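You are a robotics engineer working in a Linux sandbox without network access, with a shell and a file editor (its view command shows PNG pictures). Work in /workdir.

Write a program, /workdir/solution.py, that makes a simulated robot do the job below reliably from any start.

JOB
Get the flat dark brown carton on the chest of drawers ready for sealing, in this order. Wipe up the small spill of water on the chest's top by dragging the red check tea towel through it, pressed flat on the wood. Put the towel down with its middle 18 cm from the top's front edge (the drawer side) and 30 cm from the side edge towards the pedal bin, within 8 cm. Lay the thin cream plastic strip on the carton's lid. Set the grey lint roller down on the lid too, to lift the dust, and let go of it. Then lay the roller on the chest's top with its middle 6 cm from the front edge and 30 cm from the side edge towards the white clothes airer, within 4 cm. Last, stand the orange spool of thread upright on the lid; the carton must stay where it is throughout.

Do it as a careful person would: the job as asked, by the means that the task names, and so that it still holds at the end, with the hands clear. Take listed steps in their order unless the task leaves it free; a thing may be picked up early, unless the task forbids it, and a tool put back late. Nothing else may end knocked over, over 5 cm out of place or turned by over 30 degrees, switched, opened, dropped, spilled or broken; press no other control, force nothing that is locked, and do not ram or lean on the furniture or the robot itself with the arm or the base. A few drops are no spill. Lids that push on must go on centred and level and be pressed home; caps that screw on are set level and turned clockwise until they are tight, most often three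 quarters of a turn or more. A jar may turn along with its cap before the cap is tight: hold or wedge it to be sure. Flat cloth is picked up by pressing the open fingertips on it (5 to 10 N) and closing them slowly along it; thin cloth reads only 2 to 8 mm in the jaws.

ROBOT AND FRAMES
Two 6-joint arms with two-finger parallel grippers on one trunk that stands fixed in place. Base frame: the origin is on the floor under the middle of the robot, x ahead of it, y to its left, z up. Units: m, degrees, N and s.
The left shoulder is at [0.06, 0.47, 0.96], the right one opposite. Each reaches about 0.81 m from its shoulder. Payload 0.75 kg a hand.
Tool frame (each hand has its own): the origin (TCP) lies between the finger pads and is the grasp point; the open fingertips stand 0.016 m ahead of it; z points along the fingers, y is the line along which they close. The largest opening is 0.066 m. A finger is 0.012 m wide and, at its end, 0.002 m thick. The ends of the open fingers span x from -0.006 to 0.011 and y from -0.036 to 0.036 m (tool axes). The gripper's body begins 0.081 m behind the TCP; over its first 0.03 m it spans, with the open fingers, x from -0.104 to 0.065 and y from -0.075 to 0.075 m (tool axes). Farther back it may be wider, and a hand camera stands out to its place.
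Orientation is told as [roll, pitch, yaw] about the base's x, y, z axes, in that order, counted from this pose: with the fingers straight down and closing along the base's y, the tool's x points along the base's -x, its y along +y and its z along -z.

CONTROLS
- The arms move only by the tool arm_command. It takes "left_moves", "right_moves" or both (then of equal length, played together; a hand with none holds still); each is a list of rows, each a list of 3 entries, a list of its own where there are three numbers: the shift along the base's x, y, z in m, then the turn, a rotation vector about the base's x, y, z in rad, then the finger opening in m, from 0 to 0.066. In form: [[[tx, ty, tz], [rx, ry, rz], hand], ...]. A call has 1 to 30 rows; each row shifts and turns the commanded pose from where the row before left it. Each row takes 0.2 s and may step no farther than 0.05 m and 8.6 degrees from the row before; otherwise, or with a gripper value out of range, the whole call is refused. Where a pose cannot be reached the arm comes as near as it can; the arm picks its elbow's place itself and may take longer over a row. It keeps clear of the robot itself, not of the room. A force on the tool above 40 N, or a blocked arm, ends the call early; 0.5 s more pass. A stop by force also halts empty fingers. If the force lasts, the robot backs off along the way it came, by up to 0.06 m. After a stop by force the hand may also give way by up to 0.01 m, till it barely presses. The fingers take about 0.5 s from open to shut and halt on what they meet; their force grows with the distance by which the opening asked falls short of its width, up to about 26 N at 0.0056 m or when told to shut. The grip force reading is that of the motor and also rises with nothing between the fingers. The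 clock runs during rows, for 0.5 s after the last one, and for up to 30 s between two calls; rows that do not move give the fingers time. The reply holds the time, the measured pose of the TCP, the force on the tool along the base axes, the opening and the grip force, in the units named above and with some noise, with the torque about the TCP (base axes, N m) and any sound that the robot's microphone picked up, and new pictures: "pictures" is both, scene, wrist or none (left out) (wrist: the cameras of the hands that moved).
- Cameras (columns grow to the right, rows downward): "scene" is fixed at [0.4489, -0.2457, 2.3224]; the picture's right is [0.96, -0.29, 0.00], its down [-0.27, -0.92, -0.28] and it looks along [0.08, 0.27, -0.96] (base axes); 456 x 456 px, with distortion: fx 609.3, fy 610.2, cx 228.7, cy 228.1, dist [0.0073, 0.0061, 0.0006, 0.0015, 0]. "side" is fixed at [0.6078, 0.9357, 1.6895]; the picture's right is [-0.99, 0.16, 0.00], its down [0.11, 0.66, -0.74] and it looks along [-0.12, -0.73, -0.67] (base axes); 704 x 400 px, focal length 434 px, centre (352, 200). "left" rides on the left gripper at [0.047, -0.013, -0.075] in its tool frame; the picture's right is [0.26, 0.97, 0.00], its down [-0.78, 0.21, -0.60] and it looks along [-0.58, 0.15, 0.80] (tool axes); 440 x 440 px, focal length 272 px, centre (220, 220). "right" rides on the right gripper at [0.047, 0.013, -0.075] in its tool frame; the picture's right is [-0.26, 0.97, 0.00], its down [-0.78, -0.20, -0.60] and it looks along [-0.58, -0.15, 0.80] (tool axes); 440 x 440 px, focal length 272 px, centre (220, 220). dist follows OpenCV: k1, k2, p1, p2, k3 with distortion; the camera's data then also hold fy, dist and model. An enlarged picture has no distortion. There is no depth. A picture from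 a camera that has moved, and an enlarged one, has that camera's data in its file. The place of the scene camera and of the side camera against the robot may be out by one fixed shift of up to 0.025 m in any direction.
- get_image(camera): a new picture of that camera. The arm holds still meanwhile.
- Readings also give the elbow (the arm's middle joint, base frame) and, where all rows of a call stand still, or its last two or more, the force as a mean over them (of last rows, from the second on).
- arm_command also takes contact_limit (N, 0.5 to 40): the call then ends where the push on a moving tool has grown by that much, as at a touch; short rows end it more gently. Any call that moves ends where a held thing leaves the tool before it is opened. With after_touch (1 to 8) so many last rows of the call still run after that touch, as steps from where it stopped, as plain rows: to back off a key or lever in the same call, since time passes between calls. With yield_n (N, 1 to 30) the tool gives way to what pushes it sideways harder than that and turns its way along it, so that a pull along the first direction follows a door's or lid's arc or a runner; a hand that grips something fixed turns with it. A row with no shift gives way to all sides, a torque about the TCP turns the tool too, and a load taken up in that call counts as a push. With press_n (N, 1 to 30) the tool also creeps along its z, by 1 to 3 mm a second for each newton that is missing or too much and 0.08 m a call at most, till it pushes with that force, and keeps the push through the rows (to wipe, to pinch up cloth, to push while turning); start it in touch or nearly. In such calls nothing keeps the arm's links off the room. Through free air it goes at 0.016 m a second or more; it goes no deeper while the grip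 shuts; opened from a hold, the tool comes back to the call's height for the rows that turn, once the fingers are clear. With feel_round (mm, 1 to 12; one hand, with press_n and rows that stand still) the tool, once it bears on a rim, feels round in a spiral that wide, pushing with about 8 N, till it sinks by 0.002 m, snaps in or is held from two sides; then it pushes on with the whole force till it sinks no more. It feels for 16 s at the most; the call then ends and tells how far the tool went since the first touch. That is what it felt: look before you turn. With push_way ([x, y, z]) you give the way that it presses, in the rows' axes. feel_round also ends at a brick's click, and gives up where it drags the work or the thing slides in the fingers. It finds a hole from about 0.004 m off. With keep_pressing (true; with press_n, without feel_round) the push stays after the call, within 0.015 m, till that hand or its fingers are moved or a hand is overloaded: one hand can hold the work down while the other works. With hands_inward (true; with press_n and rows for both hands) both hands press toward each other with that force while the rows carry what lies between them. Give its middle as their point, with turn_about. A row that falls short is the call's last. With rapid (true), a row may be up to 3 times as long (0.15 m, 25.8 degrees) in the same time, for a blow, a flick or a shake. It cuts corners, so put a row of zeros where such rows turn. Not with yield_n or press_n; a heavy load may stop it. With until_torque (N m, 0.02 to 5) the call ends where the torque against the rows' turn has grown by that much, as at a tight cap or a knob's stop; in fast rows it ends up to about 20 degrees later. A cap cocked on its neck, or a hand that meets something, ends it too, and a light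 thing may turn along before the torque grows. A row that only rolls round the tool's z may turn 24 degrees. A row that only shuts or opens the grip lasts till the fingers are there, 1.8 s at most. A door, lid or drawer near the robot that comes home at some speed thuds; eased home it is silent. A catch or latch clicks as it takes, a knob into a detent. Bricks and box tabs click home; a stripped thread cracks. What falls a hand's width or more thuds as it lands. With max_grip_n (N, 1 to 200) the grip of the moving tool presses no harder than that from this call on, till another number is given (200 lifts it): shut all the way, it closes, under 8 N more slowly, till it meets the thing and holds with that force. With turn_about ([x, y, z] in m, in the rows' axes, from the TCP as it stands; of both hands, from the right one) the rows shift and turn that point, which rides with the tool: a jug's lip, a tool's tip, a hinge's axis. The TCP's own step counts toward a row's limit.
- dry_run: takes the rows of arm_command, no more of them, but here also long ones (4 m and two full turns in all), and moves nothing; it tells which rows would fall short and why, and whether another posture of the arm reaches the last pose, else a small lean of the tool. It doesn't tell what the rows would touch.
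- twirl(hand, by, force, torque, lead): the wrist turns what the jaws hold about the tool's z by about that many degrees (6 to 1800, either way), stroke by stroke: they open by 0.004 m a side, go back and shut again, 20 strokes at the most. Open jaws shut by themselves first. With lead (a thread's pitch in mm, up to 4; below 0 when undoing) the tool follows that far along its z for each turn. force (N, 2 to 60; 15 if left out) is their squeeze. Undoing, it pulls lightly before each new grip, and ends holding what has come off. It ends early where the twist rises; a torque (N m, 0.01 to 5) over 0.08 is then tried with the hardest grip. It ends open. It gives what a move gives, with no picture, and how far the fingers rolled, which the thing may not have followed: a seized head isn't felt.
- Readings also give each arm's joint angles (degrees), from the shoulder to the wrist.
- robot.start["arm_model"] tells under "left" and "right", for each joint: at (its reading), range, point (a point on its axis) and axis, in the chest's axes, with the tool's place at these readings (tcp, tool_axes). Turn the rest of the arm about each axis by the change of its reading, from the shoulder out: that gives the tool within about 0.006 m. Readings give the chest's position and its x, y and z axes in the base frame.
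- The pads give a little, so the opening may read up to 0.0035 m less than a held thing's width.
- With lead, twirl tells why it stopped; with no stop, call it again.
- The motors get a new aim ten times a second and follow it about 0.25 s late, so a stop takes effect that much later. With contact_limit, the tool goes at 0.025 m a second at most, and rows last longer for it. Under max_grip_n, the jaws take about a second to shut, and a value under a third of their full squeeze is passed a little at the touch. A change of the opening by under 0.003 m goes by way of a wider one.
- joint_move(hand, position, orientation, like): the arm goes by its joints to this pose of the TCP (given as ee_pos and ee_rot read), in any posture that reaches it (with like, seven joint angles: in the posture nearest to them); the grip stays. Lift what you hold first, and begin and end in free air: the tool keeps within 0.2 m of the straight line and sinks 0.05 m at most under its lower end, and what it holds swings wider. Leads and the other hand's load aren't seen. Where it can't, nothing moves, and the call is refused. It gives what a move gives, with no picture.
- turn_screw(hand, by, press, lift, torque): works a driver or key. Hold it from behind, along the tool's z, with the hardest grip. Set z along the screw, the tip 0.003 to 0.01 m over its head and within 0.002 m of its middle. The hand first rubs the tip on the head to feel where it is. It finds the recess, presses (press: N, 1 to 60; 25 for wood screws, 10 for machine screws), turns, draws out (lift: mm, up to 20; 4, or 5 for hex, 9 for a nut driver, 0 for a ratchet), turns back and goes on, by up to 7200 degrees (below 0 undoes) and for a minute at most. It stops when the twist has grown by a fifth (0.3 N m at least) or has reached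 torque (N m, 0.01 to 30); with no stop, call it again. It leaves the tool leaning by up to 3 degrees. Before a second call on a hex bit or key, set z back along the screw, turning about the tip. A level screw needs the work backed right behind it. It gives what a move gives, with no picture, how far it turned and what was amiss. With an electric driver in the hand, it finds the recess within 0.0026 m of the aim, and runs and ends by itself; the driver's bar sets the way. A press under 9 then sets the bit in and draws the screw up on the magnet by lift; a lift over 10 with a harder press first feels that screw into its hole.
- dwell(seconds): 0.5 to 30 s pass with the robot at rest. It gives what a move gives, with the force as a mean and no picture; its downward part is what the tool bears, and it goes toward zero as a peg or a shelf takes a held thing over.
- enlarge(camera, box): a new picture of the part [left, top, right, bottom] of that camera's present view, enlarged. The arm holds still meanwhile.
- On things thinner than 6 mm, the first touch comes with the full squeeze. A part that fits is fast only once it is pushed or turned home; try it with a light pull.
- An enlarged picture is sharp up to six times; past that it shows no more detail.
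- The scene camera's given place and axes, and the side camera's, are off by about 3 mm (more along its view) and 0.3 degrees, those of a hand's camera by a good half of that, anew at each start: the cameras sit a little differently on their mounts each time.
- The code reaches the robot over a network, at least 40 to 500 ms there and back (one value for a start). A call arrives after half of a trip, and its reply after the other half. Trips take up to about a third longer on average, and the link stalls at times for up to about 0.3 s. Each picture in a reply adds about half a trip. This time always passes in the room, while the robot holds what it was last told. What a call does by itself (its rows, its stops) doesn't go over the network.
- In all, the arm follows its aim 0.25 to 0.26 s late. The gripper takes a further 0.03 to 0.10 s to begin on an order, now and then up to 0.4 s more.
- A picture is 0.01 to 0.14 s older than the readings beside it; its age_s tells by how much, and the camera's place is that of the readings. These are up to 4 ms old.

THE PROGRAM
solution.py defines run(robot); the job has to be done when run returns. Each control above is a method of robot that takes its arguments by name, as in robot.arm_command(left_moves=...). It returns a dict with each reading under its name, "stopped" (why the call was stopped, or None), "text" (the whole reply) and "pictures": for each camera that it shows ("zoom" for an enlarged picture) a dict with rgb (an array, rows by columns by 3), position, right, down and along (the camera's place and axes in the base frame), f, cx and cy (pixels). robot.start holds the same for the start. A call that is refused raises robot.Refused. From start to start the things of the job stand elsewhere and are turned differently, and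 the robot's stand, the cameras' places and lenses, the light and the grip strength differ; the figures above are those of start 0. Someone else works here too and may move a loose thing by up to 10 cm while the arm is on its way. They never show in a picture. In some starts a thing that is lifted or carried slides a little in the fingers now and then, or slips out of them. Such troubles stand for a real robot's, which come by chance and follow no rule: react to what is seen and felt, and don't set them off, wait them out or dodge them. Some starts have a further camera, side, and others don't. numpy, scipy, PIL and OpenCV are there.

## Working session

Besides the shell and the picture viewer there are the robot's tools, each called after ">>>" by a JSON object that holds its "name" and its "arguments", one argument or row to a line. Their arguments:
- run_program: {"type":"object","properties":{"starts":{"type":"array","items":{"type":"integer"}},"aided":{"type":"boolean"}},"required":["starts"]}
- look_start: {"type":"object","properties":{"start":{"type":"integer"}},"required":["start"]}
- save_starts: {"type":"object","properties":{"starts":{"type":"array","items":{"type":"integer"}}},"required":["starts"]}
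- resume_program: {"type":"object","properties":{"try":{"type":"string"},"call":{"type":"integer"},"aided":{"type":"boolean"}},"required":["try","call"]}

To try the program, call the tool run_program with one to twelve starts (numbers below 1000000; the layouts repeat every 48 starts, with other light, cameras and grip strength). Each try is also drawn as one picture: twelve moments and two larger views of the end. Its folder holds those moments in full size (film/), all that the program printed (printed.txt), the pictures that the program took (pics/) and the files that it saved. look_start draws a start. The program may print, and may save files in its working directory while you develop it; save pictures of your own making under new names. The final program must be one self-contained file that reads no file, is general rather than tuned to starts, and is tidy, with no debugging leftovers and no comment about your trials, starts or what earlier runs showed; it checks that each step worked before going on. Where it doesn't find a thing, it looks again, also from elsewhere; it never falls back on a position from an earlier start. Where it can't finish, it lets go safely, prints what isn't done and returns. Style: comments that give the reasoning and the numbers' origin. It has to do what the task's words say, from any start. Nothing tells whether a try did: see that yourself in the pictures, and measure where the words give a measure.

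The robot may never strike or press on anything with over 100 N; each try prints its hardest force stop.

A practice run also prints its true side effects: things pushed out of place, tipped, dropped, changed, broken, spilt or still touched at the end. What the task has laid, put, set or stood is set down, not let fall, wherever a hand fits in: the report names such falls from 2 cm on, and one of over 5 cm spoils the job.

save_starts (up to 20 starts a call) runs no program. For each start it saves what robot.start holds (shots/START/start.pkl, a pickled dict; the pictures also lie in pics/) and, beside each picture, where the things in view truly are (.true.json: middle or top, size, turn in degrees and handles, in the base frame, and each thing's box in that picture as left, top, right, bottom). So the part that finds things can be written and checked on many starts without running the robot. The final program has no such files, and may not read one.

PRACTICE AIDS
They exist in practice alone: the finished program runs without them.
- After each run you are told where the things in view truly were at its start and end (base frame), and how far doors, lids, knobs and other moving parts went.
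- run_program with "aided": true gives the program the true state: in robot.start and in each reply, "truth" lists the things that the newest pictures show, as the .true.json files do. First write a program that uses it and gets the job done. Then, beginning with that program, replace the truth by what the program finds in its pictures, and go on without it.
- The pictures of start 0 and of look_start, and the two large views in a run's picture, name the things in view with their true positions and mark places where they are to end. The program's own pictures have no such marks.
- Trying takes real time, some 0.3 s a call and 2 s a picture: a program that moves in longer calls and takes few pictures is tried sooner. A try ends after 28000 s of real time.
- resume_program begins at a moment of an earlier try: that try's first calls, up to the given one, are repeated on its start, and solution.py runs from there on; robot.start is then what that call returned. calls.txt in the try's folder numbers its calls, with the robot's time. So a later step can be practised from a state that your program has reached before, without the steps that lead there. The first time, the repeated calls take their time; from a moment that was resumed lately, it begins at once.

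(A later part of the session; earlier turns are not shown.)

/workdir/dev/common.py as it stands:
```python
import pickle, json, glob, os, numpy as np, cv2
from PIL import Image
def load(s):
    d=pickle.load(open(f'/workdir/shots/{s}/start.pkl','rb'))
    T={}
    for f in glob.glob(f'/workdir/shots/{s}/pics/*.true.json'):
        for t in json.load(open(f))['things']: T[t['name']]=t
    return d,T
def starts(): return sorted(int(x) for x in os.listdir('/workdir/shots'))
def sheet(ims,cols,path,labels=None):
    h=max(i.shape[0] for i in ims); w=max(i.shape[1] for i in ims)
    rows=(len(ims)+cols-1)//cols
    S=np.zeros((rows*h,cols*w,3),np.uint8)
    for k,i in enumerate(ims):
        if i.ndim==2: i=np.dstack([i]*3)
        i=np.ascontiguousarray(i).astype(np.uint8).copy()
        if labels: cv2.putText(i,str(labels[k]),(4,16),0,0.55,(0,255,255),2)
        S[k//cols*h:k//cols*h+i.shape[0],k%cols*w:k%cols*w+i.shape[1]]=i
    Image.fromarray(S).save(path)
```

View /workdir/v/a.png

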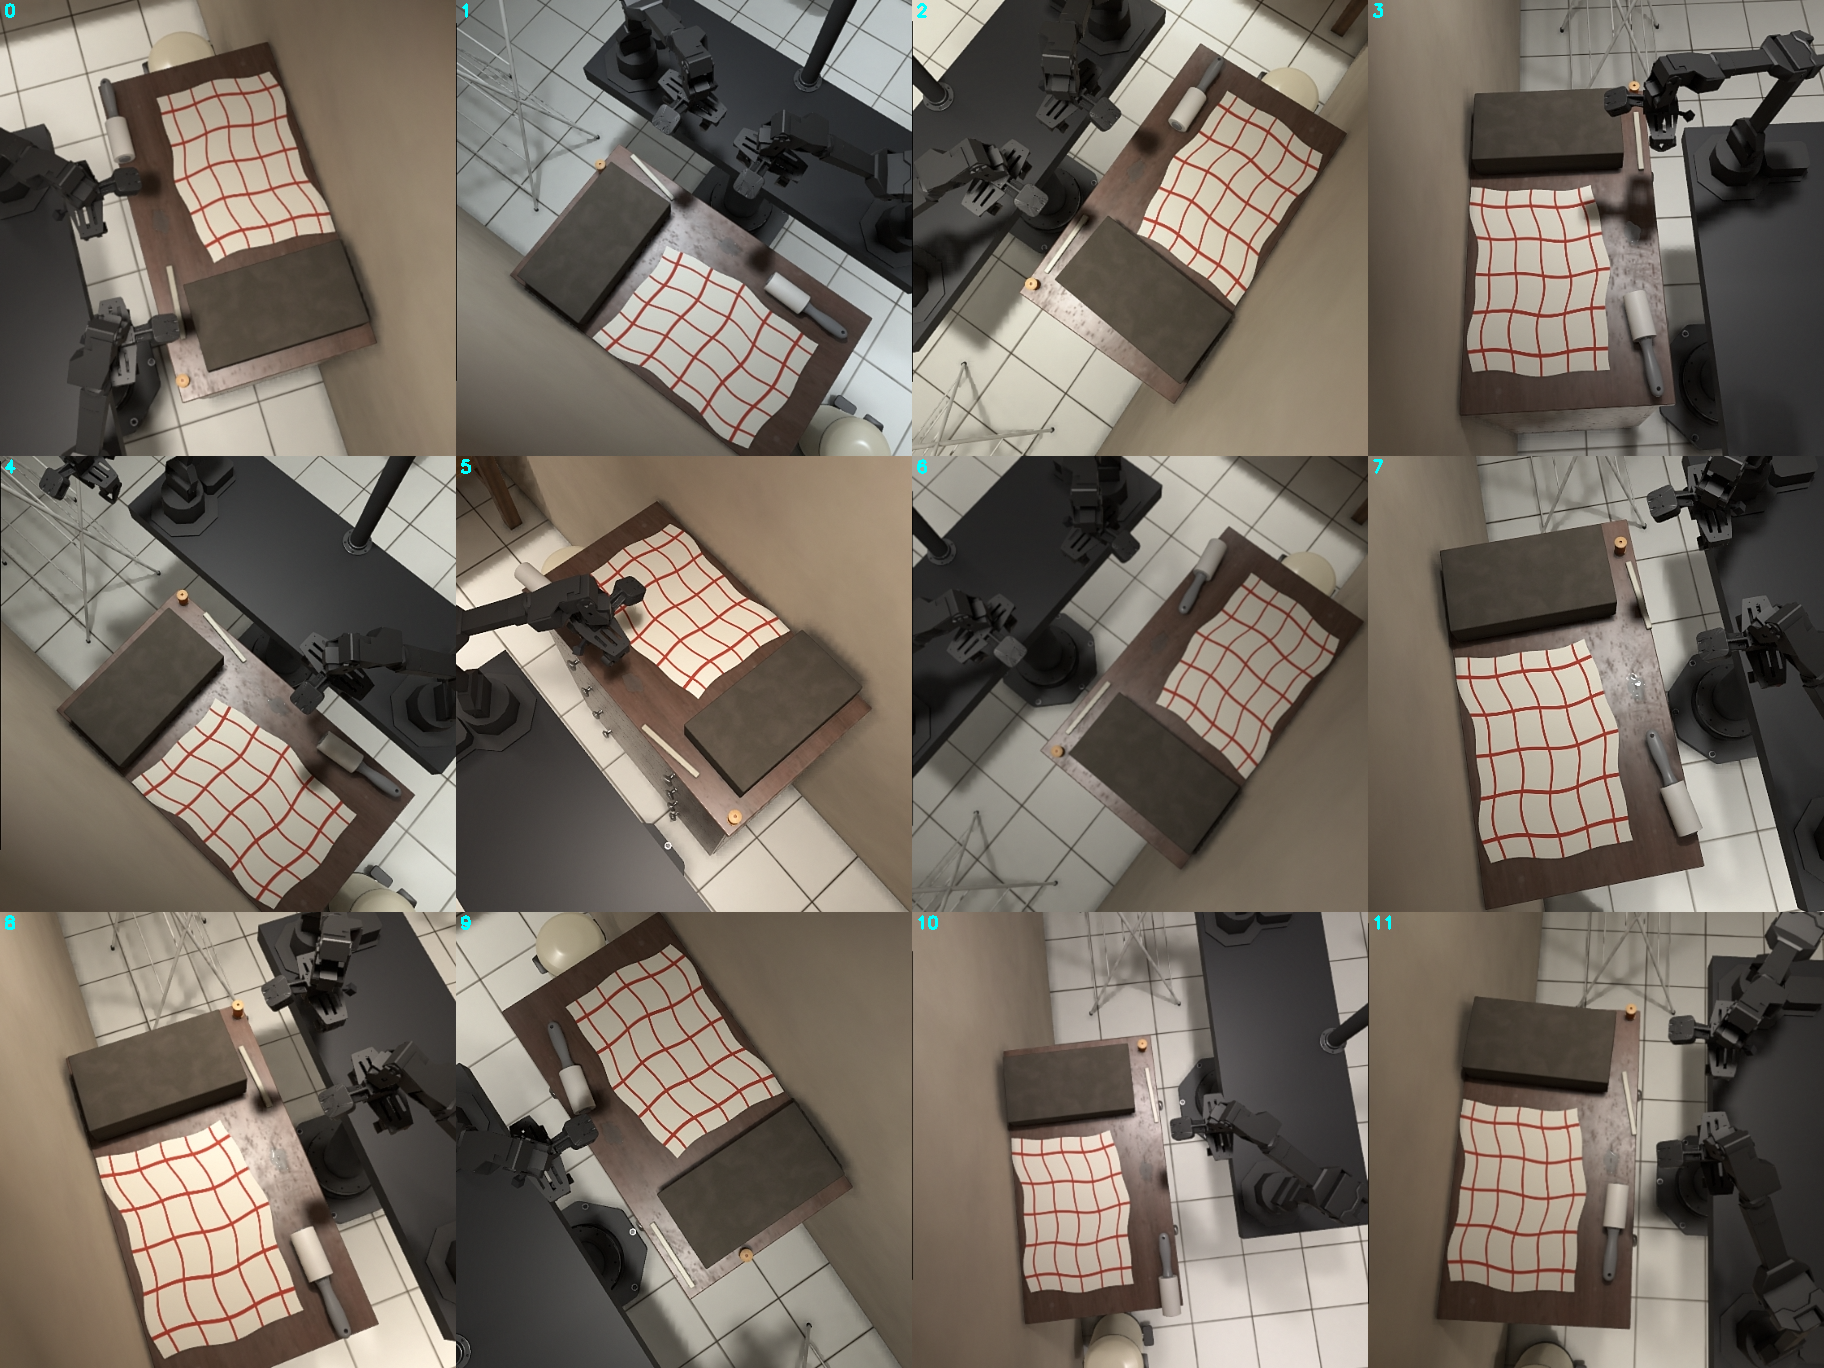

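View /workdir/v/b.png

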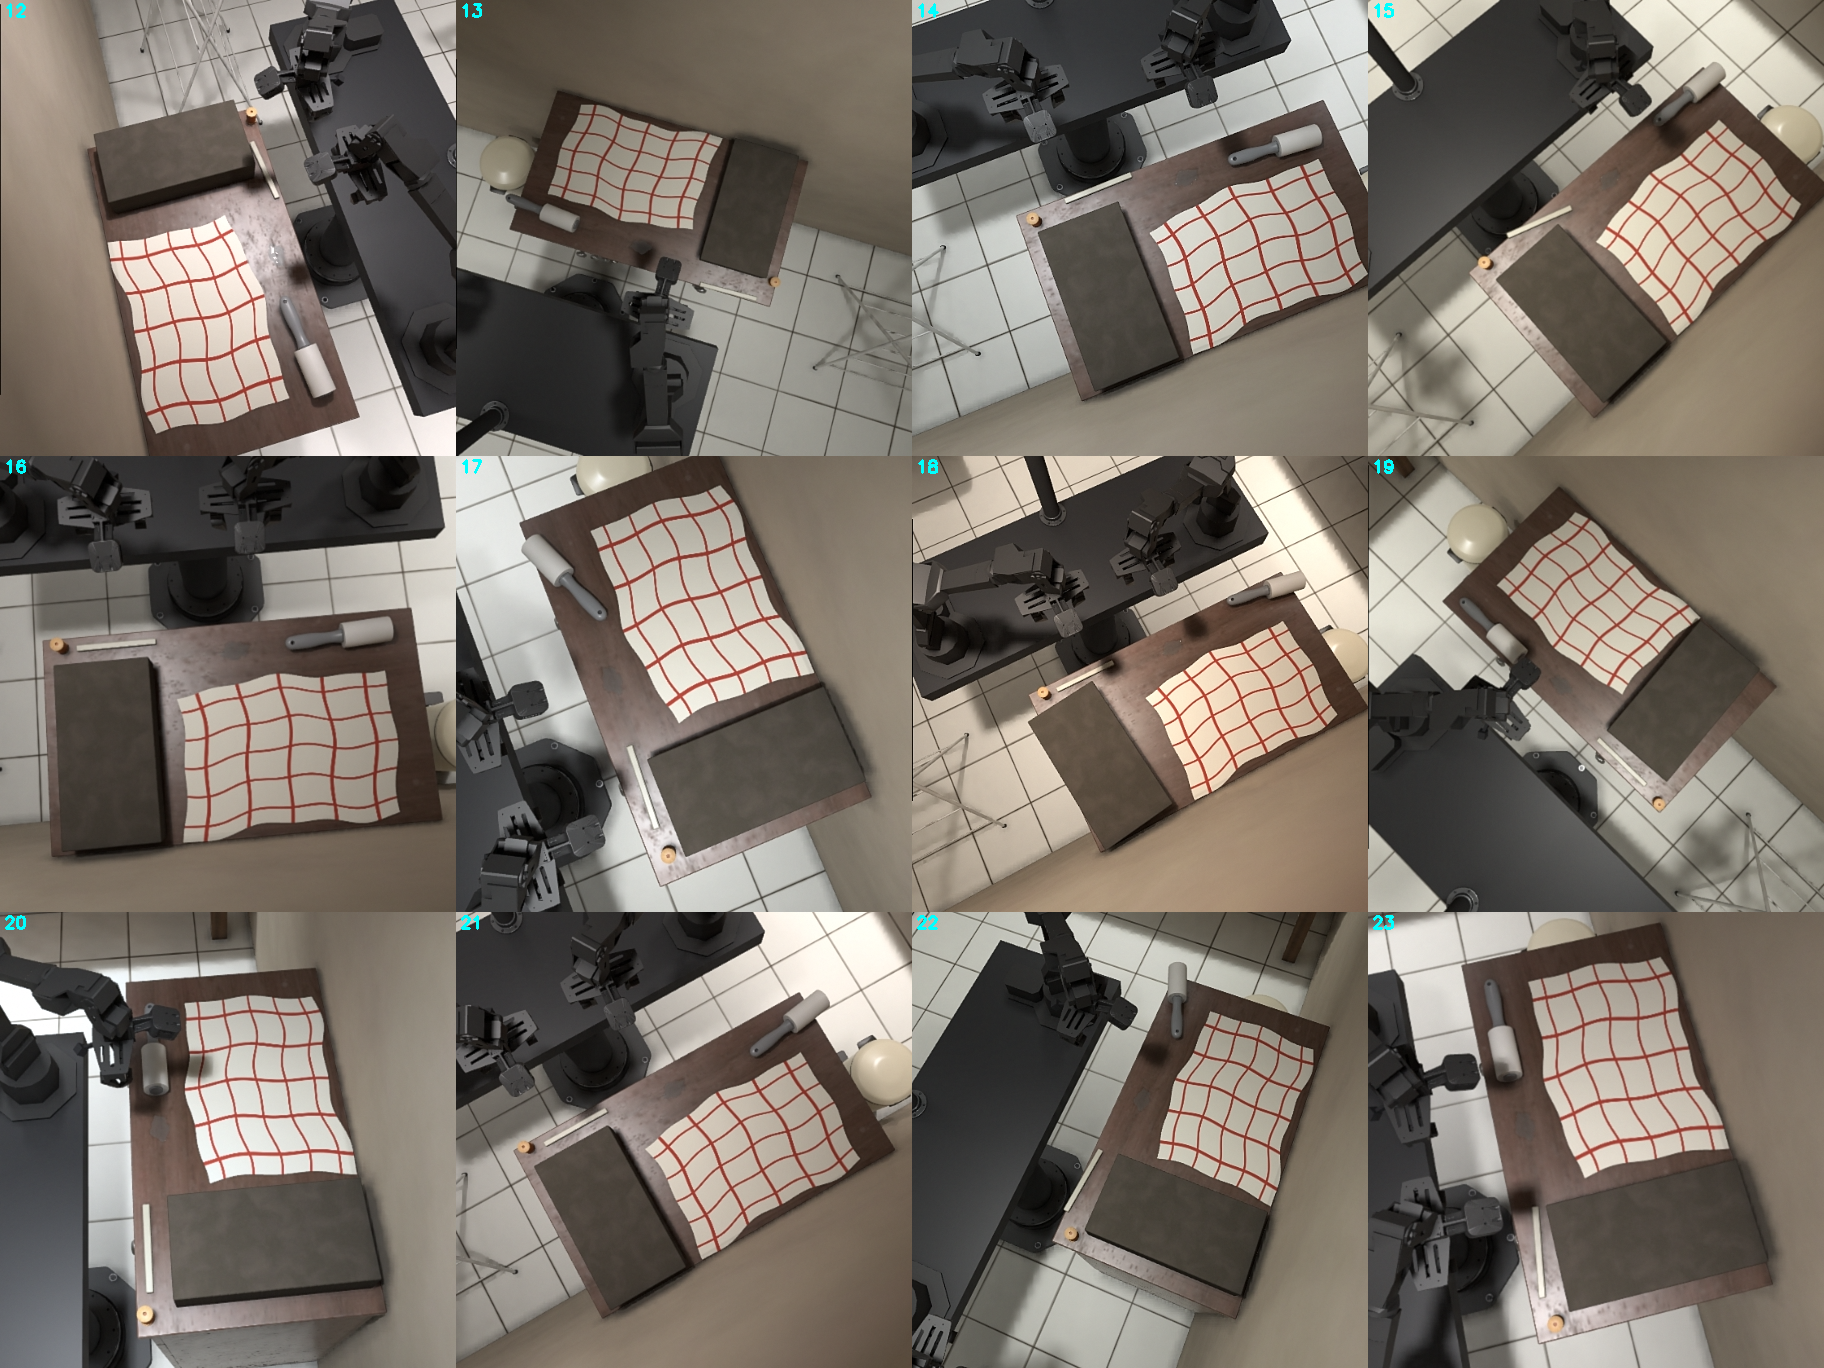

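```bash
cd /workdir/dev; python3 -c "
from common import *
print('s  front  yc | towel | carton | strip | spool | roller, handle side | cams')
for s in starts():
    d,T=load(s)
    c=T['chest of drawers top']; fx=c['top'][0]-c['size'][1]/2; yc=c['top'][1]
    def r(n):
        t=T[n]; return '%6.3f %6.3f %4s'%(t['centre'][0]-fx,t['centre'][1]-yc,int(t.get('yaw',0)))
    print('%2d %.3f %5.2f %.2f %d|'%(s,fx,yc,c['top'][2],c['yaw']),r('red check tea towel')[:13],'|',r('brown carton'),'|',r('plastic strip'),'|',r('thread spool'),'|',r('lint roller'),'side' in d['pictures'], c['size'])
"
cat >> common.py <<'E'
def proj(p,P):
    P=np.asarray(P,float); d=P-p['position']
    z=d@p['along']; x=d@p['right']/z; y=d@p['down']/z
    if 'dist' in p and p['dist'] is not None:
        k1,k2,p1,p2,k3=p['dist']; r2=x*x+y*y; k=1+k1*r2+k2*r2**2+k3*r2**3
        x,y=x*k+2*p1*x*y+p2*(r2+2*x*x), y*k+p1*(r2+2*y*y)+2*p2*x*y
    return np.stack([p['f']*x+p['cx'],p.get('fy',p['f'])*y+p['cy']],-1)
def rect(p,x0,x1,y0,y1,z,res):
    xs=np.arange(x1,x0,-res); ys=np.arange(y1,y0,-res)
    X,Y=np.meshgrid(xs,ys,indexing='ij')
    uv=proj(p,np.dstack([X,Y,np.full_like(X,z)])).astype(np.float32)-0.5
    return cv2.remap(p['rgb'],uv[...,0],uv[...,1],cv2.INTER_CUBIC)
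E
python3 -c "
from common import *
for cam in ['scene']:
  ims=[]
  for s in starts():
    d,T=load(s)
    c=T['chest of drawers top']; fx=c['top'][0]-c['size'][1]/2; yc=c['top'][1]
    ims.append(rect(d['pictures'][cam],fx-0.04,fx+0.2,yc-0.45,yc+0.45,0.95,0.0015))
  sheet(ims,3,'../v/a.png',starts())
"
```

```text
s  front  yc | towel | carton | strip | spool | roller, handle side | cams
 0 0.354  0.20 0.95 -90|  0.278  0.102 |  0.246 -0.260  180 |  0.040 -0.185   86 |  0.010 -0.356  -64 |  0.015  0.286  -91 True [0.788, 0.438]
 1 0.354  0.10 0.95 -90|  0.278  0.102 |  0.246 -0.260  180 |  0.021 -0.263   79 |  0.082 -0.385   14 |  0.074  0.249  -91 True [0.788, 0.438]
 2 0.354  0.10 0.95 -90|  0.278  0.102 |  0.247 -0.241   -4 |  0.021 -0.240   90 |  0.016 -0.362    1 |  0.073  0.268  -88 True [0.788, 0.438]
 3 0.304 -0.25 0.95 -90|  0.278  0.102 |  0.246 -0.260 -180 |  0.021 -0.240   90 |  0.023 -0.383   23 |  0.048  0.274  -81 True [0.788, 0.438]
 4 0.304  0.15 0.95 -90|  0.278  0.102 |  0.246 -0.260  180 |  0.014 -0.213  -99 |  0.012 -0.364  131 |  0.038  0.253  -84 True [0.788, 0.438]
 5 0.304  0.25 0.95 -90|  0.278  0.102 |  0.246 -0.260  180 |  0.017 -0.176   97 |  0.026 -0.378   80 |  0.039  0.319   97 True [0.788, 0.438]
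 6 0.454  0.15 0.95 -90|  0.278  0.102 |  0.246 -0.260  180 |  0.021 -0.240   90 |  0.036 -0.370   90 |  0.032  0.214  101 True [0.788, 0.438]
 7 0.404  0.05 0.95 -90|  0.278  0.102 |  0.246 -0.260  180 |  0.007 -0.200  -85 |  0.027 -0.319 -102 |  0.030  0.221  100 True [0.788, 0.438]
 8 0.354  0.10 0.95 -90|  0.278  0.102 |  0.246 -0.260  180 |  0.034 -0.195  -86 |  0.013 -0.369 -154 |  0.073  0.286  -89 True [0.788, 0.438]
 9 0.354  0.20 0.95 -90|  0.278  0.102 |  0.246 -0.260  180 |  0.018 -0.295  -90 |  0.154 -0.383  -91 |  0.057  0.190 -102 True [0.788, 0.438]
10 0.404  0.35 0.95 -90|  0.278  0.102 |  0.246 -0.260  180 |  0.013 -0.211   94 |  0.024 -0.359  -57 |  0.029  0.302   89 True [0.788, 0.438]
11 0.404  0.05 0.95 -90|  0.278  0.102 |  0.245 -0.273  176 |  0.016 -0.140  -79 |  0.022 -0.381   37 |  0.043  0.180  -94 True [0.788, 0.438]
12 0.354  0.15 0.95 -90|  0.278  0.102 |  0.228 -0.294    0 |  0.019 -0.211   95 |  0.009 -0.361  -49 |  0.066  0.225   96 True [0.788, 0.438]
13 0.354 -0.30 0.95 -90|  0.278  0.102 |  0.246 -0.260 -180 |  0.003 -0.271  -88 |  0.066 -0.387  103 |  0.073  0.315  -95 True [0.788, 0.438]
14 0.404  0.15 0.95 -90|  0.278  0.102 |  0.246 -0.260  180 |  0.005 -0.195   91 |  0.026 -0.359 -124 |  0.068  0.224   86 True [0.788, 0.438]
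15 0.354  0.20 0.95 -90|  0.278  0.102 |  0.246 -0.260  180 |  0.019 -0.190   72 |  0.012 -0.351 -127 |  0.033  0.298   89 True [0.788, 0.438]
16 0.404  0.05 0.95 -90|  0.278  0.102 |  0.246 -0.260 -180 |  0.021 -0.240   90 |  0.016 -0.356  -71 |  0.049  0.228   93 True [0.788, 0.438]
17 0.404  0.15 0.95 -90|  0.278  0.102 |  0.246 -0.260  180 |  0.035 -0.210  -93 |  0.035 -0.345  -79 |  0.046  0.232  112 True [0.788, 0.438]
18 0.354  0.10 0.95 -90|  0.278  0.102 |  0.247 -0.302    7 |  0.021 -0.240   90 |  0.019 -0.356  -90 |  0.032  0.313   80 True [0.788, 0.438]
19 0.354  0.20 0.95 -90|  0.278  0.102 |  0.237 -0.241 -177 |  0.021 -0.240   90 |  0.011 -0.375  -95 |  0.034  0.242  -90 True [0.788, 0.438]
20 0.304  0.25 0.95 -90|  0.278  0.102 |  0.246 -0.260  180 |  0.021 -0.240   90 |  0.014 -0.367 -119 |  0.053  0.196  -89 True [0.788, 0.438]
21 0.404  0.15 0.95 -90|  0.278  0.102 |  0.246 -0.260  180 |  0.021 -0.240   90 |  0.009 -0.362  148 |  0.060  0.320   99 True [0.788, 0.438]
22 0.354  0.20 0.95 -90|  0.278  0.102 |  0.246 -0.260  180 |  0.005 -0.240   85 |  0.036 -0.370   90 |  0.037  0.303  110 True [0.788, 0.438]
23 0.354  0.10 0.95 -90|  0.278  0.102 |  0.246 -0.260  180 |  0.031 -0.238  -98 |  0.036 -0.370   90 |  0.049  0.219  -90 True [0.788, 0.438]
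24 0.354  0.20 0.95 -90|  0.278  0.102 |  0.246 -0.260  180 |  0.021 -0.240   90 |  0.006 -0.378 -101 |  0.070  0.285   96 True [0.788, 0.438]
25 0.404  0.05 0.95 -90|  0.278  0.102 |  0.246 -0.296  167 |  0.021 -0.240   90 |  0.008 -0.381  108 |  0.057  0.226  105 True [0.788, 0.438]
26 0.354  0.10 0.95 -90|  0.278  0.102 |  0.246 -0.260  180 |  0.009 -0.199   92 |  0.097 -0.389  -98 |  0.046  0.250   90 True [0.788, 0.438]
27 0.354 -0.30 0.95 -90|  0.278  0.102 |  0.246 -0.260 -180 |  0.021 -0.240   90 |  0.028 -0.384  120 |  0.039  0.298  112 True [0.788, 0.438]
28 0.354  0.20 0.95 -90|  0.278  0.102 |  0.246 -0.260  180 |  0.021 -0.240   90 |  0.011 -0.358  -82 |  0.029  0.265   78 True [0.788, 0.438]
29 0.304  0.05 0.95 -90|  0.278  0.102 |  0.244 -0.288 -169 |  0.021 -0.240   90 |  0.012 -0.379   61 |  0.039  0.312  106 True [0.788, 0.438]
30 0.304  0.25 0.95 -90|  0.278  0.102 |  0.246 -0.260  180 |  0.017 -0.228  -78 |  0.025 -0.366 -140 |  0.049  0.255   94 True [0.788, 0.438]
31 0.404  0.15 0.95 -90|  0.278  0.102 |  0.246 -0.260  180 |  0.027 -0.258   77 |  0.036 -0.370   90 |  0.028  0.203  -81 True [0.788, 0.438]
32 0.304  0.05 0.95 -90|  0.278  0.102 |  0.250 -0.327   -1 |  0.021 -0.240   90 |  0.021 -0.368   37 |  0.049  0.205  106 True [0.788, 0.438]
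33 0.354  0.10 0.95 -90|  0.278  0.102 |  0.248 -0.285 -177 |  0.025 -0.235   87 |  0.031 -0.376  159 |  0.041  0.319  105 True [0.788, 0.438]
34 0.354  0.10 0.95 -90|  0.278  0.102 |  0.246 -0.260  180 |  0.023 -0.230  -93 |  0.032 -0.358 -118 |  0.068  0.317  -95 True [0.788, 0.438]
35 0.404  0.20 0.95 -90|  0.278  0.102 |  0.245 -0.290 -179 |  0.019 -0.198   96 |  0.013 -0.352   36 |  0.055  0.259  -91 True [0.788, 0.438]
```

View /workdir/v/a.png

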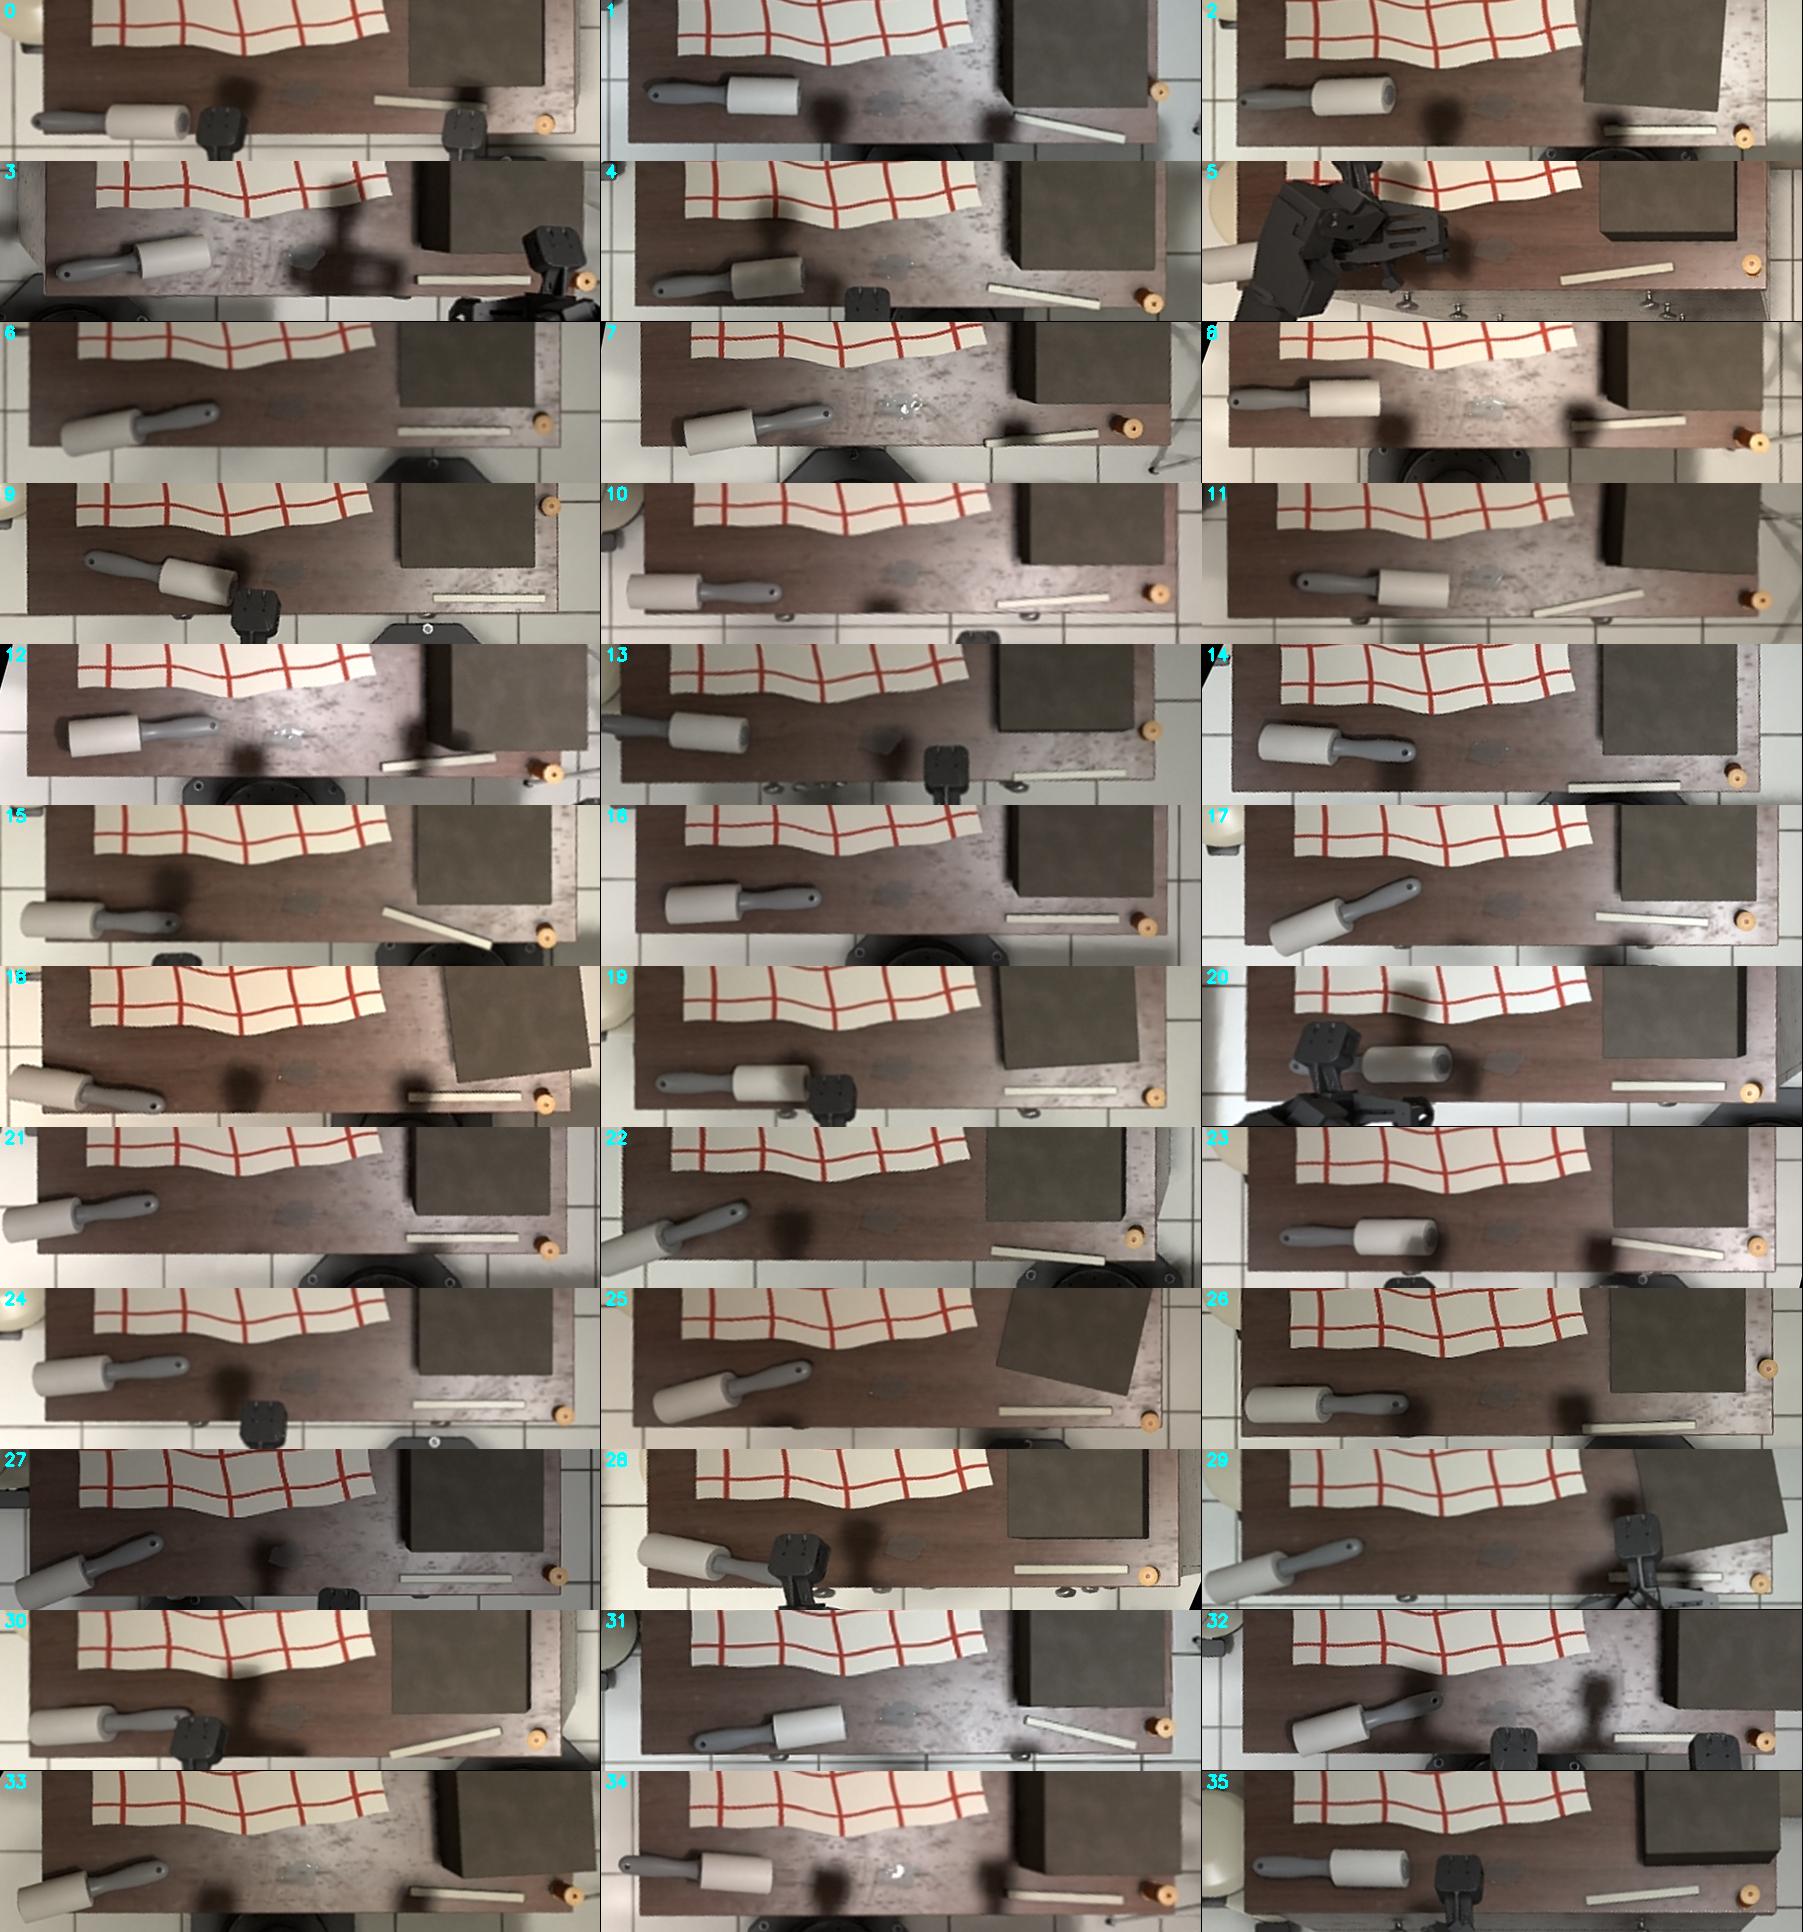

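```bash
cd /workdir; cat > solution.py <<'E'
import numpy as np, time, pickle, os, sys
from scipy.spatial.transform import Rotation as Rot
R0=np.diag([-1.,1,-1])
def pose(r,h): return np.array(r[h+'_ee_pos']), Rot.from_euler('xyz',r[h+'_ee_rot'],degrees=True).as_matrix()@R0
def proj(p,P):
    d=np.asarray(P,float)-p['position']; z=d@p['along']
    return np.array([p['f']*(d@p['right'])/z+p['cx'],p['f']*(d@p['down'])/z+p['cy']])
def run(robot):
    print(os.getcwd(), os.path.exists('/workdir/dev/common.py'), [a for a in dir(robot) if a[0]!='_'])
    s=robot.start; T={t['name']:t for t in s['truth']} if isinstance(s['truth'],list) else s['truth']
    print(s['truth'])
    log=[]
    def show(r,h,tag):
        print(tag,r['clock'],r[h+'_ee_pos'],r[h+'_ee_rot'],r[h+'_wrist_force'],r[h+'_finger_gap'],r['stopped'], round(time.time()-t0,1)); log.append((tag,r))
    t0=time.time()
    sc=s['pictures']['scene']
    for P in [(0.414,0.21,0.95),(0.369,0.486,0.976),(0.364,-0.156,0.971)]:
        c=proj(sc,P); w=55
        r=robot.enlarge(camera='scene',box=[int(c[0]-w),int(c[1]-w),int(c[0]+w),int(c[1]+w)])
        print({k:v for k,v in r.items() if k!='pictures'}); print({k:{a:(b.shape if a=='rgb' else b) for a,b in v.items()} for k,v in r['pictures'].items()}); log.append(('zoom',r))
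    h='left'
    for i in range(3):
        r=robot.arm_command(left_moves=[[[0,0,0],[0,0,0],0.066]]*2); show(r,h,'still')
    print(r['text'])
    r=robot.arm_command(left_moves=[[[0.03,0,-0.005],[0,0,0],0.066]]*5,pictures='wrist'); show(r,h,'fwd')
    r=robot.arm_command(left_moves=[[[0,0,0],[0,0,0],0.066]]*2); show(r,h,'still')
    r=robot.arm_command(left_moves=[[[0.0,0,-0.01],[0,0,0],0.03]]*5,pictures='wrist'); show(r,h,'down')
    r=robot.arm_command(left_moves=[[[0.0,0,0.0],[0,0,0.13],0.0]]*6,pictures='wrist'); show(r,h,'yaw')
    r=robot.arm_command(left_moves=[[[0.0,0.01,0.0],[0,0,-0.13],0.066]]*12,pictures='both'); show(r,h,'yaw')
    r=robot.arm_command(left_moves=[[[0.01,0.0,0.0],[0,0,0.13],0.066]]*6,pictures='wrist'); show(r,h,'yaw')
    r=robot.arm_command(left_moves=[[[-0.02,0.0,0.0],[0,-0.08,0],0.066]]*6,pictures='wrist'); show(r,h,'pitch')
    r=robot.get_image(camera='side'); log.append(('side',r))
    r=robot.enlarge(camera='left',box=[110,110,330,330]); log.append(('zl',r))
    print({k:{a:(b.shape if a=='rgb' else b) for a,b in v.items()} for k,v in r['pictures'].items()})
    r=robot.dry_run(left_moves=[[[0.5,0,0],[0,0,0],0.066]]); print(r)
    pickle.dump((s,log),open('log.pkl','wb'))
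E
```

```text
(no output)
```

>>> {"name": "run_program", "arguments": {
  "starts": [0],
  "aided": true
}}

```text
start 0: the program ran to its end; ended at 22 s after 16 calls; force stops 0; side effects: none; picture: runs/003_start0/film.png
truly, at the start (base frame, m): red check tea towel middle [0.632, 0.302, 0.951]; chest of drawers top top [0.573, 0.2, 0.95], turned -90.0 degrees; plastic strip middle [0.394, 0.015, 0.956], turned 86.0 degrees; brown carton middle [0.6, -0.06, 0.987], turned 180.0 degrees; lint roller middle [0.369, 0.486, 0.976], turned -91.0 degrees; thread spool middle [0.364, -0.156, 0.971], turned -64.0 degrees; top chest drawer middle [0.506, 0.2, 0.81], slid to 0.0 (shut 0.0, open 0.343)
truly, at the end (base frame, m): red check tea towel middle [0.632, 0.302, 0.951]; chest of drawers top top [0.573, 0.2, 0.95], turned -90.0 degrees; plastic strip middle [0.394, 0.015, 0.956], turned 86.0 degrees; brown carton middle [0.6, -0.06, 0.987], turned 180.0 degrees; lint roller middle [0.369, 0.486, 0.976], turned -91.0 degrees; thread spool middle [0.364, -0.156, 0.971], turned -64.0 degrees; top chest drawer middle [0.506, 0.2, 0.81], slid to 0.0 (shut 0.0, open 0.343)
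truly, parts that move: top chest drawer slides from 0 (shut) to 343 (open) mm: 0 at the start, 0 to 0 on the way, 0 at the end
36]
left joints allow a turn about the tool's z of: [220.0, -120.0]
chest position: [-0.0001, -0.0001, 0.96]
chest axes: [[1.0, 0.0, 0.0], [0.0, 1.0, 0.0], [0.0, 0.0, 1.0]]
fwd 6.8 [0.4426, 0.2009, 1.1322] [0.3, 0.2, 0.1] [-19.8, 13.7, -16.2] 0.066 None 15.2
still 8.1 [0.4434, 0.2009, 1.1316] [0.3, 0.2, 0.1] [-20.3, 12.7, -16.2] 0.066 None 17.2
down 10.0 [0.4428, 0.2012, 1.0708] [1.2, 1.9, 0.1] [22.4, -15.1, 10.7] 0.0299 None 20.7
yaw 12.4 [0.4436, 0.2016, 1.0707] [2.1, 0.2, 44.2] [8.8, -6.6, 2.1] 0.0 None 25.3
yaw 15.9 [0.4448, 0.3213, 1.0734] [-1.0, 1.6, -44.5] [14.1, -7.6, 6.3] 0.0656 None 31.8
yaw 18.2 [0.4993, 0.3213, 1.0815] [-0.2, 0.6, -0.8] [-20.8, 6.9, -12.2] 0.0656 None 35.4
pitch 20.3 [0.3843, 0.3215, 1.0796] [0.6, -25.9, -0.4] [10.6, -5.5, 6.6] 0.0656 None 38.8
{'zoom': {'position': array([0.3074, 0.3087, 1.1262]), 'right': array([-0.2221,  0.9694, -0.1047]), 'down': array([0.4311, 0.1939, 0.8812]), 'along': array([ 0.8746,  0.1506, -0.461 ]), 'f': 543.2, 'cx': 220.0, 'cy': 220.0, 'age_s': 0.045, 'rgb': (440, 440, 3)}}
{'stopped': None, 'text': 'left hand would fall short: row 1 (row 1: the arm is stretched; short by 0.226 m and 0.0 degrees; no clear posture reaches the last pose from here)', 'left hand would fall short': 'row 1 (row 1: the arm is stretched; short by 0.226 m and 0.0 degrees; no clear posture reaches the last pose from here)', 'truth': [{'name': 'red check tea towel', 'centre': [0.632, 0.302, 0.951], 'corners': [[0.482, 0.523, 0.951], [0.502, 0.079, 0.951], [0.794, 0.069, 0.951], [0.774, 0.513, 0.951]], 'top_z': 0.953}, {'name': 'chest of drawers top', 'top': [0.573, 0.2, 0.95], 'size': [0.788, 0.438], 'yaw': -90.0},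 {'name': 'plastic strip', 'centre': [0.394, 0.015, 0.956], 'size': [0.17, 0.014, 0.012], 'yaw': 86.0, 'tilt': 0, 'foot_top_z': [0.95, 0.962]}, {'name': 'brown carton', 'centre': [0.6, -0.06, 0.987], 'size': [0.36, 0.19, 0.075], 'yaw': 180.0, 'tilt': 0, 'foot_top_z': [0.95, 1.025]}, {'name': 'lint roller', 'centre': [0.369, 0.486, 0.976], 'size': [0.217, 0.051, 0.051], 'yaw': -91.0, 'tilt': 0, 'foot_top_z': [0.95, 1.001], 'handles': [[0.37, 0.542, 0.976]]}, {'name': 'thread spool', 'centre': [0.364, -0.156, 0.971], 'size': [0.028, 0.028, 0.043], 'yaw': -64.0, 'tilt': 0, 'foot_top_z': [0.95, 0.993]}, {'name': 'top chest drawer', 'centre': [0.506, 0.2, 0.81], 'handles': [[0.336, 0.401, 0.831], [0.336, -0.001, 0.831]], 'moves': 'slides', 'axis': [-1.0, 0.0, 0.0], 'now': 0.0, 'shut_open': [0.0, 0.343]}], 'pictures': {}}
```

```bash
cd /workdir; ls -R runs/003_start0 | head -70; cut -c1-700 runs/003_start0/printed.txt | head -50; cat runs/003_start0/calls.txt
```

```text
runs/003_start0:
calls.txt
film
film.png
log.pkl
pics
printed.txt
solution.py

runs/003_start0/film:
00_0s.png
01_0s.png
02_7s.png
03_7s.png
04_13s.png
05_13s.png
06_16s.png
07_16s.png
08_22s.png
09_22s.png
10_22s.png
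11_22s.png

runs/003_start0/pics:
000_left.json
000_left.png
000_right.json
000_right.png
000_scene.json
000_scene.png
000_side.json
000_side.png
001_zoom.json
001_zoom.png
002_zoom.json
002_zoom.png
003_zoom.json
003_zoom.png
007_left.json
007_left.png
010_left.json
010_left.png
011_left.json
011_left.png
013_left.json
013_left.png
013_scene.json
013_scene.png
014_left.json
014_left.png
015_left.json
015_left.png
016_side.json
016_side.png
017_zoom.json
017_zoom.png
/workdir/runs/003_start0 True ['Refused', 'start']
[{'name': 'red check tea towel', 'centre': [0.632, 0.302, 0.951], 'corners': [[0.482, 0.523, 0.951], [0.502, 0.079, 0.951], [0.794, 0.069, 0.951], [0.774, 0.513, 0.951]], 'top_z': 0.953}, {'name': 'chest of drawers top', 'top': [0.573, 0.2, 0.95], 'size': [0.788, 0.438], 'yaw': -90.0}, {'name': 'plastic strip', 'centre': [0.394, 0.015, 0.956], 'size': [0.17, 0.014, 0.012], 'yaw': 86.0, 'tilt': 0, 'foot_top_z': [0.95, 0.962]}, {'name': 'brown carton', 'centre': [0.6, -0.06, 0.987], 'size': [0.36, 0.19, 0.075], 'yaw': 180.0, 'tilt': 0, 'foot_top_z': [0.95, 1.025]}, {'name': 'lint roller', 'centre': [0.369, 0.486, 0.976], 'size': [0.217, 0.051, 0.051], 'yaw': -91.0, 'tilt': 0, 'foot_top_z': [0.
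{'stopped': None, 'text': '4.14 times; it has an f, cx and cy of its own', '4.14 times; it has an f, cx and cy of its own': '', 'truth': [{'name': 'red check tea towel', 'centre': [0.632, 0.302, 0.951], 'corners': [[0.482, 0.523, 0.951], [0.502, 0.079, 0.951], [0.794, 0.069, 0.951], [0.774, 0.513, 0.951]], 'top_z': 0.953}, {'name': 'chest of drawers top', 'top': [0.573, 0.2, 0.95], 'size': [0.788, 0.438], 'yaw': -90.0}, {'name': 'plastic strip', 'centre': [0.394, 0.015, 0.956], 'size': [0.17, 0.014, 0.012], 'yaw': 86.0, 'tilt': 0, 'foot_top_z': [0.95, 0.962]}, {'name': 'brown carton', 'centre': [0.6, -0.06, 0.987], 'size': [0.36, 0.19, 0.075], 'yaw': 180.0, 'tilt': 0, 'foot_top_z': [0.95, 1.
{'zoom': {'position': array([ 0.4489, -0.2457,  2.3224]), 'right': array([ 0.9585, -0.2851,  0.    ]), 'down': array([-0.2738, -0.9203, -0.2794]), 'along': array([ 0.0797,  0.2678, -0.9602]), 'f': 2523.0, 'cx': 516.8, 'cy': 278.2, 'age_s': 0.033, 'rgb': (456, 456, 3)}}
{'stopped': None, 'text': '4.14 times; it has an f, cx and cy of its own', '4.14 times; it has an f, cx and cy of its own': '', 'truth': [{'name': 'red check tea towel', 'centre': [0.632, 0.302, 0.951], 'corners': [[0.482, 0.523, 0.951], [0.502, 0.079, 0.951], [0.794, 0.069, 0.951], [0.774, 0.513, 0.951]], 'top_z': 0.953}, {'name': 'chest of drawers top', 'top': [0.573, 0.2, 0.95], 'size': [0.788, 0.438], 'yaw': -90.0}, {'name': 'plastic strip', 'centre': [0.394, 0.015, 0.956], 'size': [0.17, 0.014, 0.012], 'yaw': 86.0, 'tilt': 0, 'foot_top_z': [0.95, 0.962]}, {'name': 'brown carton', 'centre': [0.6, -0.06, 0.987], 'size': [0.36, 0.19, 0.075], 'yaw': 180.0, 'tilt': 0, 'foot_top_z': [0.95, 1.
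{'zoom': {'position': array([ 0.4489, -0.2457,  2.3224]), 'right': array([ 0.9585, -0.2851,  0.    ]), 'down': array([-0.2738, -0.9203, -0.2794]), 'along': array([ 0.0797,  0.2678, -0.9602]), 'f': 2524.9, 'cx': 716.0, 'cy': 700.2, 'age_s': 0.05, 'rgb': (456, 456, 3)}}
{'stopped': None, 'text': '4.14 times; it has an f, cx and cy of its own', '4.14 times; it has an f, cx and cy of its own': '', 'truth': [{'name': 'red check tea towel', 'centre': [0.632, 0.302, 0.951], 'corners': [[0.482, 0.523, 0.951], [0.502, 0.079, 0.951], [0.794, 0.069, 0.951], [0.774, 0.513, 0.951]], 'top_z': 0.953}, {'name': 'chest of drawers top', 'top': [0.573, 0.2, 0.95], 'size': [0.788, 0.438], 'yaw': -90.0}, {'name': 'plastic strip', 'centre': [0.394, 0.015, 0.956], 'size': [0.17, 0.014, 0.012], 'yaw': 86.0, 'tilt': 0, 'foot_top_z': [0.95, 0.962]}, {'name': 'brown carton', 'centre': [0.6, -0.06, 0.987], 'size': [0.36, 0.19, 0.075], 'yaw': 180.0, 'tilt': 0, 'foot_top_z': [0.95, 1.
{'zoom': {'position': array([ 0.4489, -0.2457,  2.3224]), 'right': array([ 0.9585, -0.2851,  0.    ]), 'down': array([-0.2738, -0.9203, -0.2794]), 'along': array([ 0.0797,  0.2678, -0.9602]), 'f': 2524.9, 'cx': 434.1, 'cy': -379.2, 'age_s': 0.025, 'rgb': (456, 456, 3)}}
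still 2.6 [0.2926, 0.2009, 1.1575] [0.5, 0.3, 0.0] [0.2, 0.4, 0.3] 0.066 None 7.9
still 3.8 [0.2926, 0.2009, 1.1575] [0.5, 0.3, 0.0] [-0.5, 0.2, -0.1] 0.066 None 9.7
still 5.0 [0.2926, 0.2009, 1.1575] [0.5, 0.3, 0.0] [-0.8, 0.3, -1.1] 0.066 None 11.4
clock: 5.0
left_ee_pos: [0.2926, 0.2009, 1.1575]
left_ee_rot: [0.5, 0.3, 0.0]
left_wrist_force: [-0.8, 0.3, -1.1]
left_mean force: [-0.46, 0.07, -0.06]
left_ft_torque: [0.05, 0.14, -0.08]
left_finger_gap: 0.066
left_finger_force: 0.1
left_joint angles: [49.2, 3.0, 0.0, 67.3, -0.1, 110.3, 49.1]
left_elbow: [0.1106, 0.4139, 1.2546]
right_ee_pos: [0.2842, -0.0692, 1.1495]
right_ee_rot: [0.1, -0.1, 0.0]
right_wrist_force: [3.1, 4.9, 0.1]
right_mean force: [2.69, 5.3, 0.46]
right_ft_torque: [0.15, -0.07, -0.01]
right_finger_gap: 0.0658
right_finger_force: 0.1
right_joint angles: [60.8, 31.8, 0.0, 24.7, 0.0, 123.4, 60.8]
right_elbow: [0.1601, -0.2876, 1.1836]
left joints allow a turn about the tool's z of: [220.0, -120.0]
chest position: [-0.0001, -0.0001, 0.96]
chest axes: [[1.0, 0.0, 0.0], [0.0, 1.0, 0.0], [0.0, 0.0, 1.0]]
fwd 6.8 [0.4426, 0.2009, 1.1322] [0.3, 0.2, 0.1] [-19.8, 13.7, -16.2] 0.066 None 15.2
still 8.1 [0.4434, 0.2009, 1.1316] [0.3, 0.2, 0.1] [-20.3, 12.7, -16.2] 0.066 None 17.2
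down 10.0 [0.4428, 0.2012, 1.0708] [1.2, 1.9, 0.1] [22.4, -15.1, 10.7] 0.0299 None 20.7
yaw 12.4 [0.4436, 0.2016, 1.0707] [2.1, 0.2, 44.2] [8.8, -6.6, 2.1] 0.0 None 25.3
yaw 15.9 [0.4448, 0.3213, 1.0734] [-1.0, 1.6, -44.5] [14.1, -7.6, 6.3] 0.0656 None 31.8
yaw 18.2 [0.4993, 0.3213, 1.0815] [-0.2, 0.6, -0.8] [-20.8, 6.9, -12.2] 0.0656 None 35.4
pitch 20.3 [0.3843, 0.3215, 1.0796] [0.6, -25.9, -0.4] [10.6, -5.5, 6.6] 0.0656 None 38.8
{'zoom': {'position': array([0.3074, 0.3087, 1.1262]), 'right': array([-0.2221,  0.9694, -0.1047]), 'down': array([0.4311, 0.1939, 0.8812]), 'along': array([ 0.8746,  0.1506, -0.461 ]), 'f': 543.2, 'cx': 220.0, 'cy': 220.0, 'age_s': 0.045, 'rgb': (440, 440, 3)}}
{'stopped': None, 'text': 'left hand would fall short: row 1 (row 1: the arm is stretched; short by 0.226 m and 0.0 degrees; no clear posture reaches the last pose from here)', 'left hand would fall short': 'row 1 (row 1: the arm is stretched; short by 0.226 m and 0.0 degrees; no clear posture reaches the last pose from here)', 'truth': [{'name': 'red check tea towel', 'centre': [0.632, 0.302, 0.951], 'corners': [[0.482, 0.523, 0.951], [0.502, 0.079, 0.951], [0.794, 0.069, 0.951], [0.774, 0.513, 0.951]], 'top_z': 0.953}, {'name': 'chest of drawers top', 'top': [0.573, 0.2, 0.95], 'size': [0.788, 0.438], 'yaw': -90.0}, {'name': 'plastic strip', 'centre': [0.394, 0.015, 0.956], 'size': [0.17, 
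1 0.2 s enlarge
2 0.7 s enlarge
3 1.1 s enlarge
4 2.6 s arm_command
5 3.8 s arm_command
6 5.0 s arm_command
7 6.8 s arm_command
8 8.1 s arm_command
9 10.0 s arm_command
10 12.4 s arm_command
11 15.9 s arm_command
12 18.2 s arm_command
13 20.3 s arm_command
14 20.8 s get_image
15 21.2 s enlarge
16 21.7 s dry_run
```

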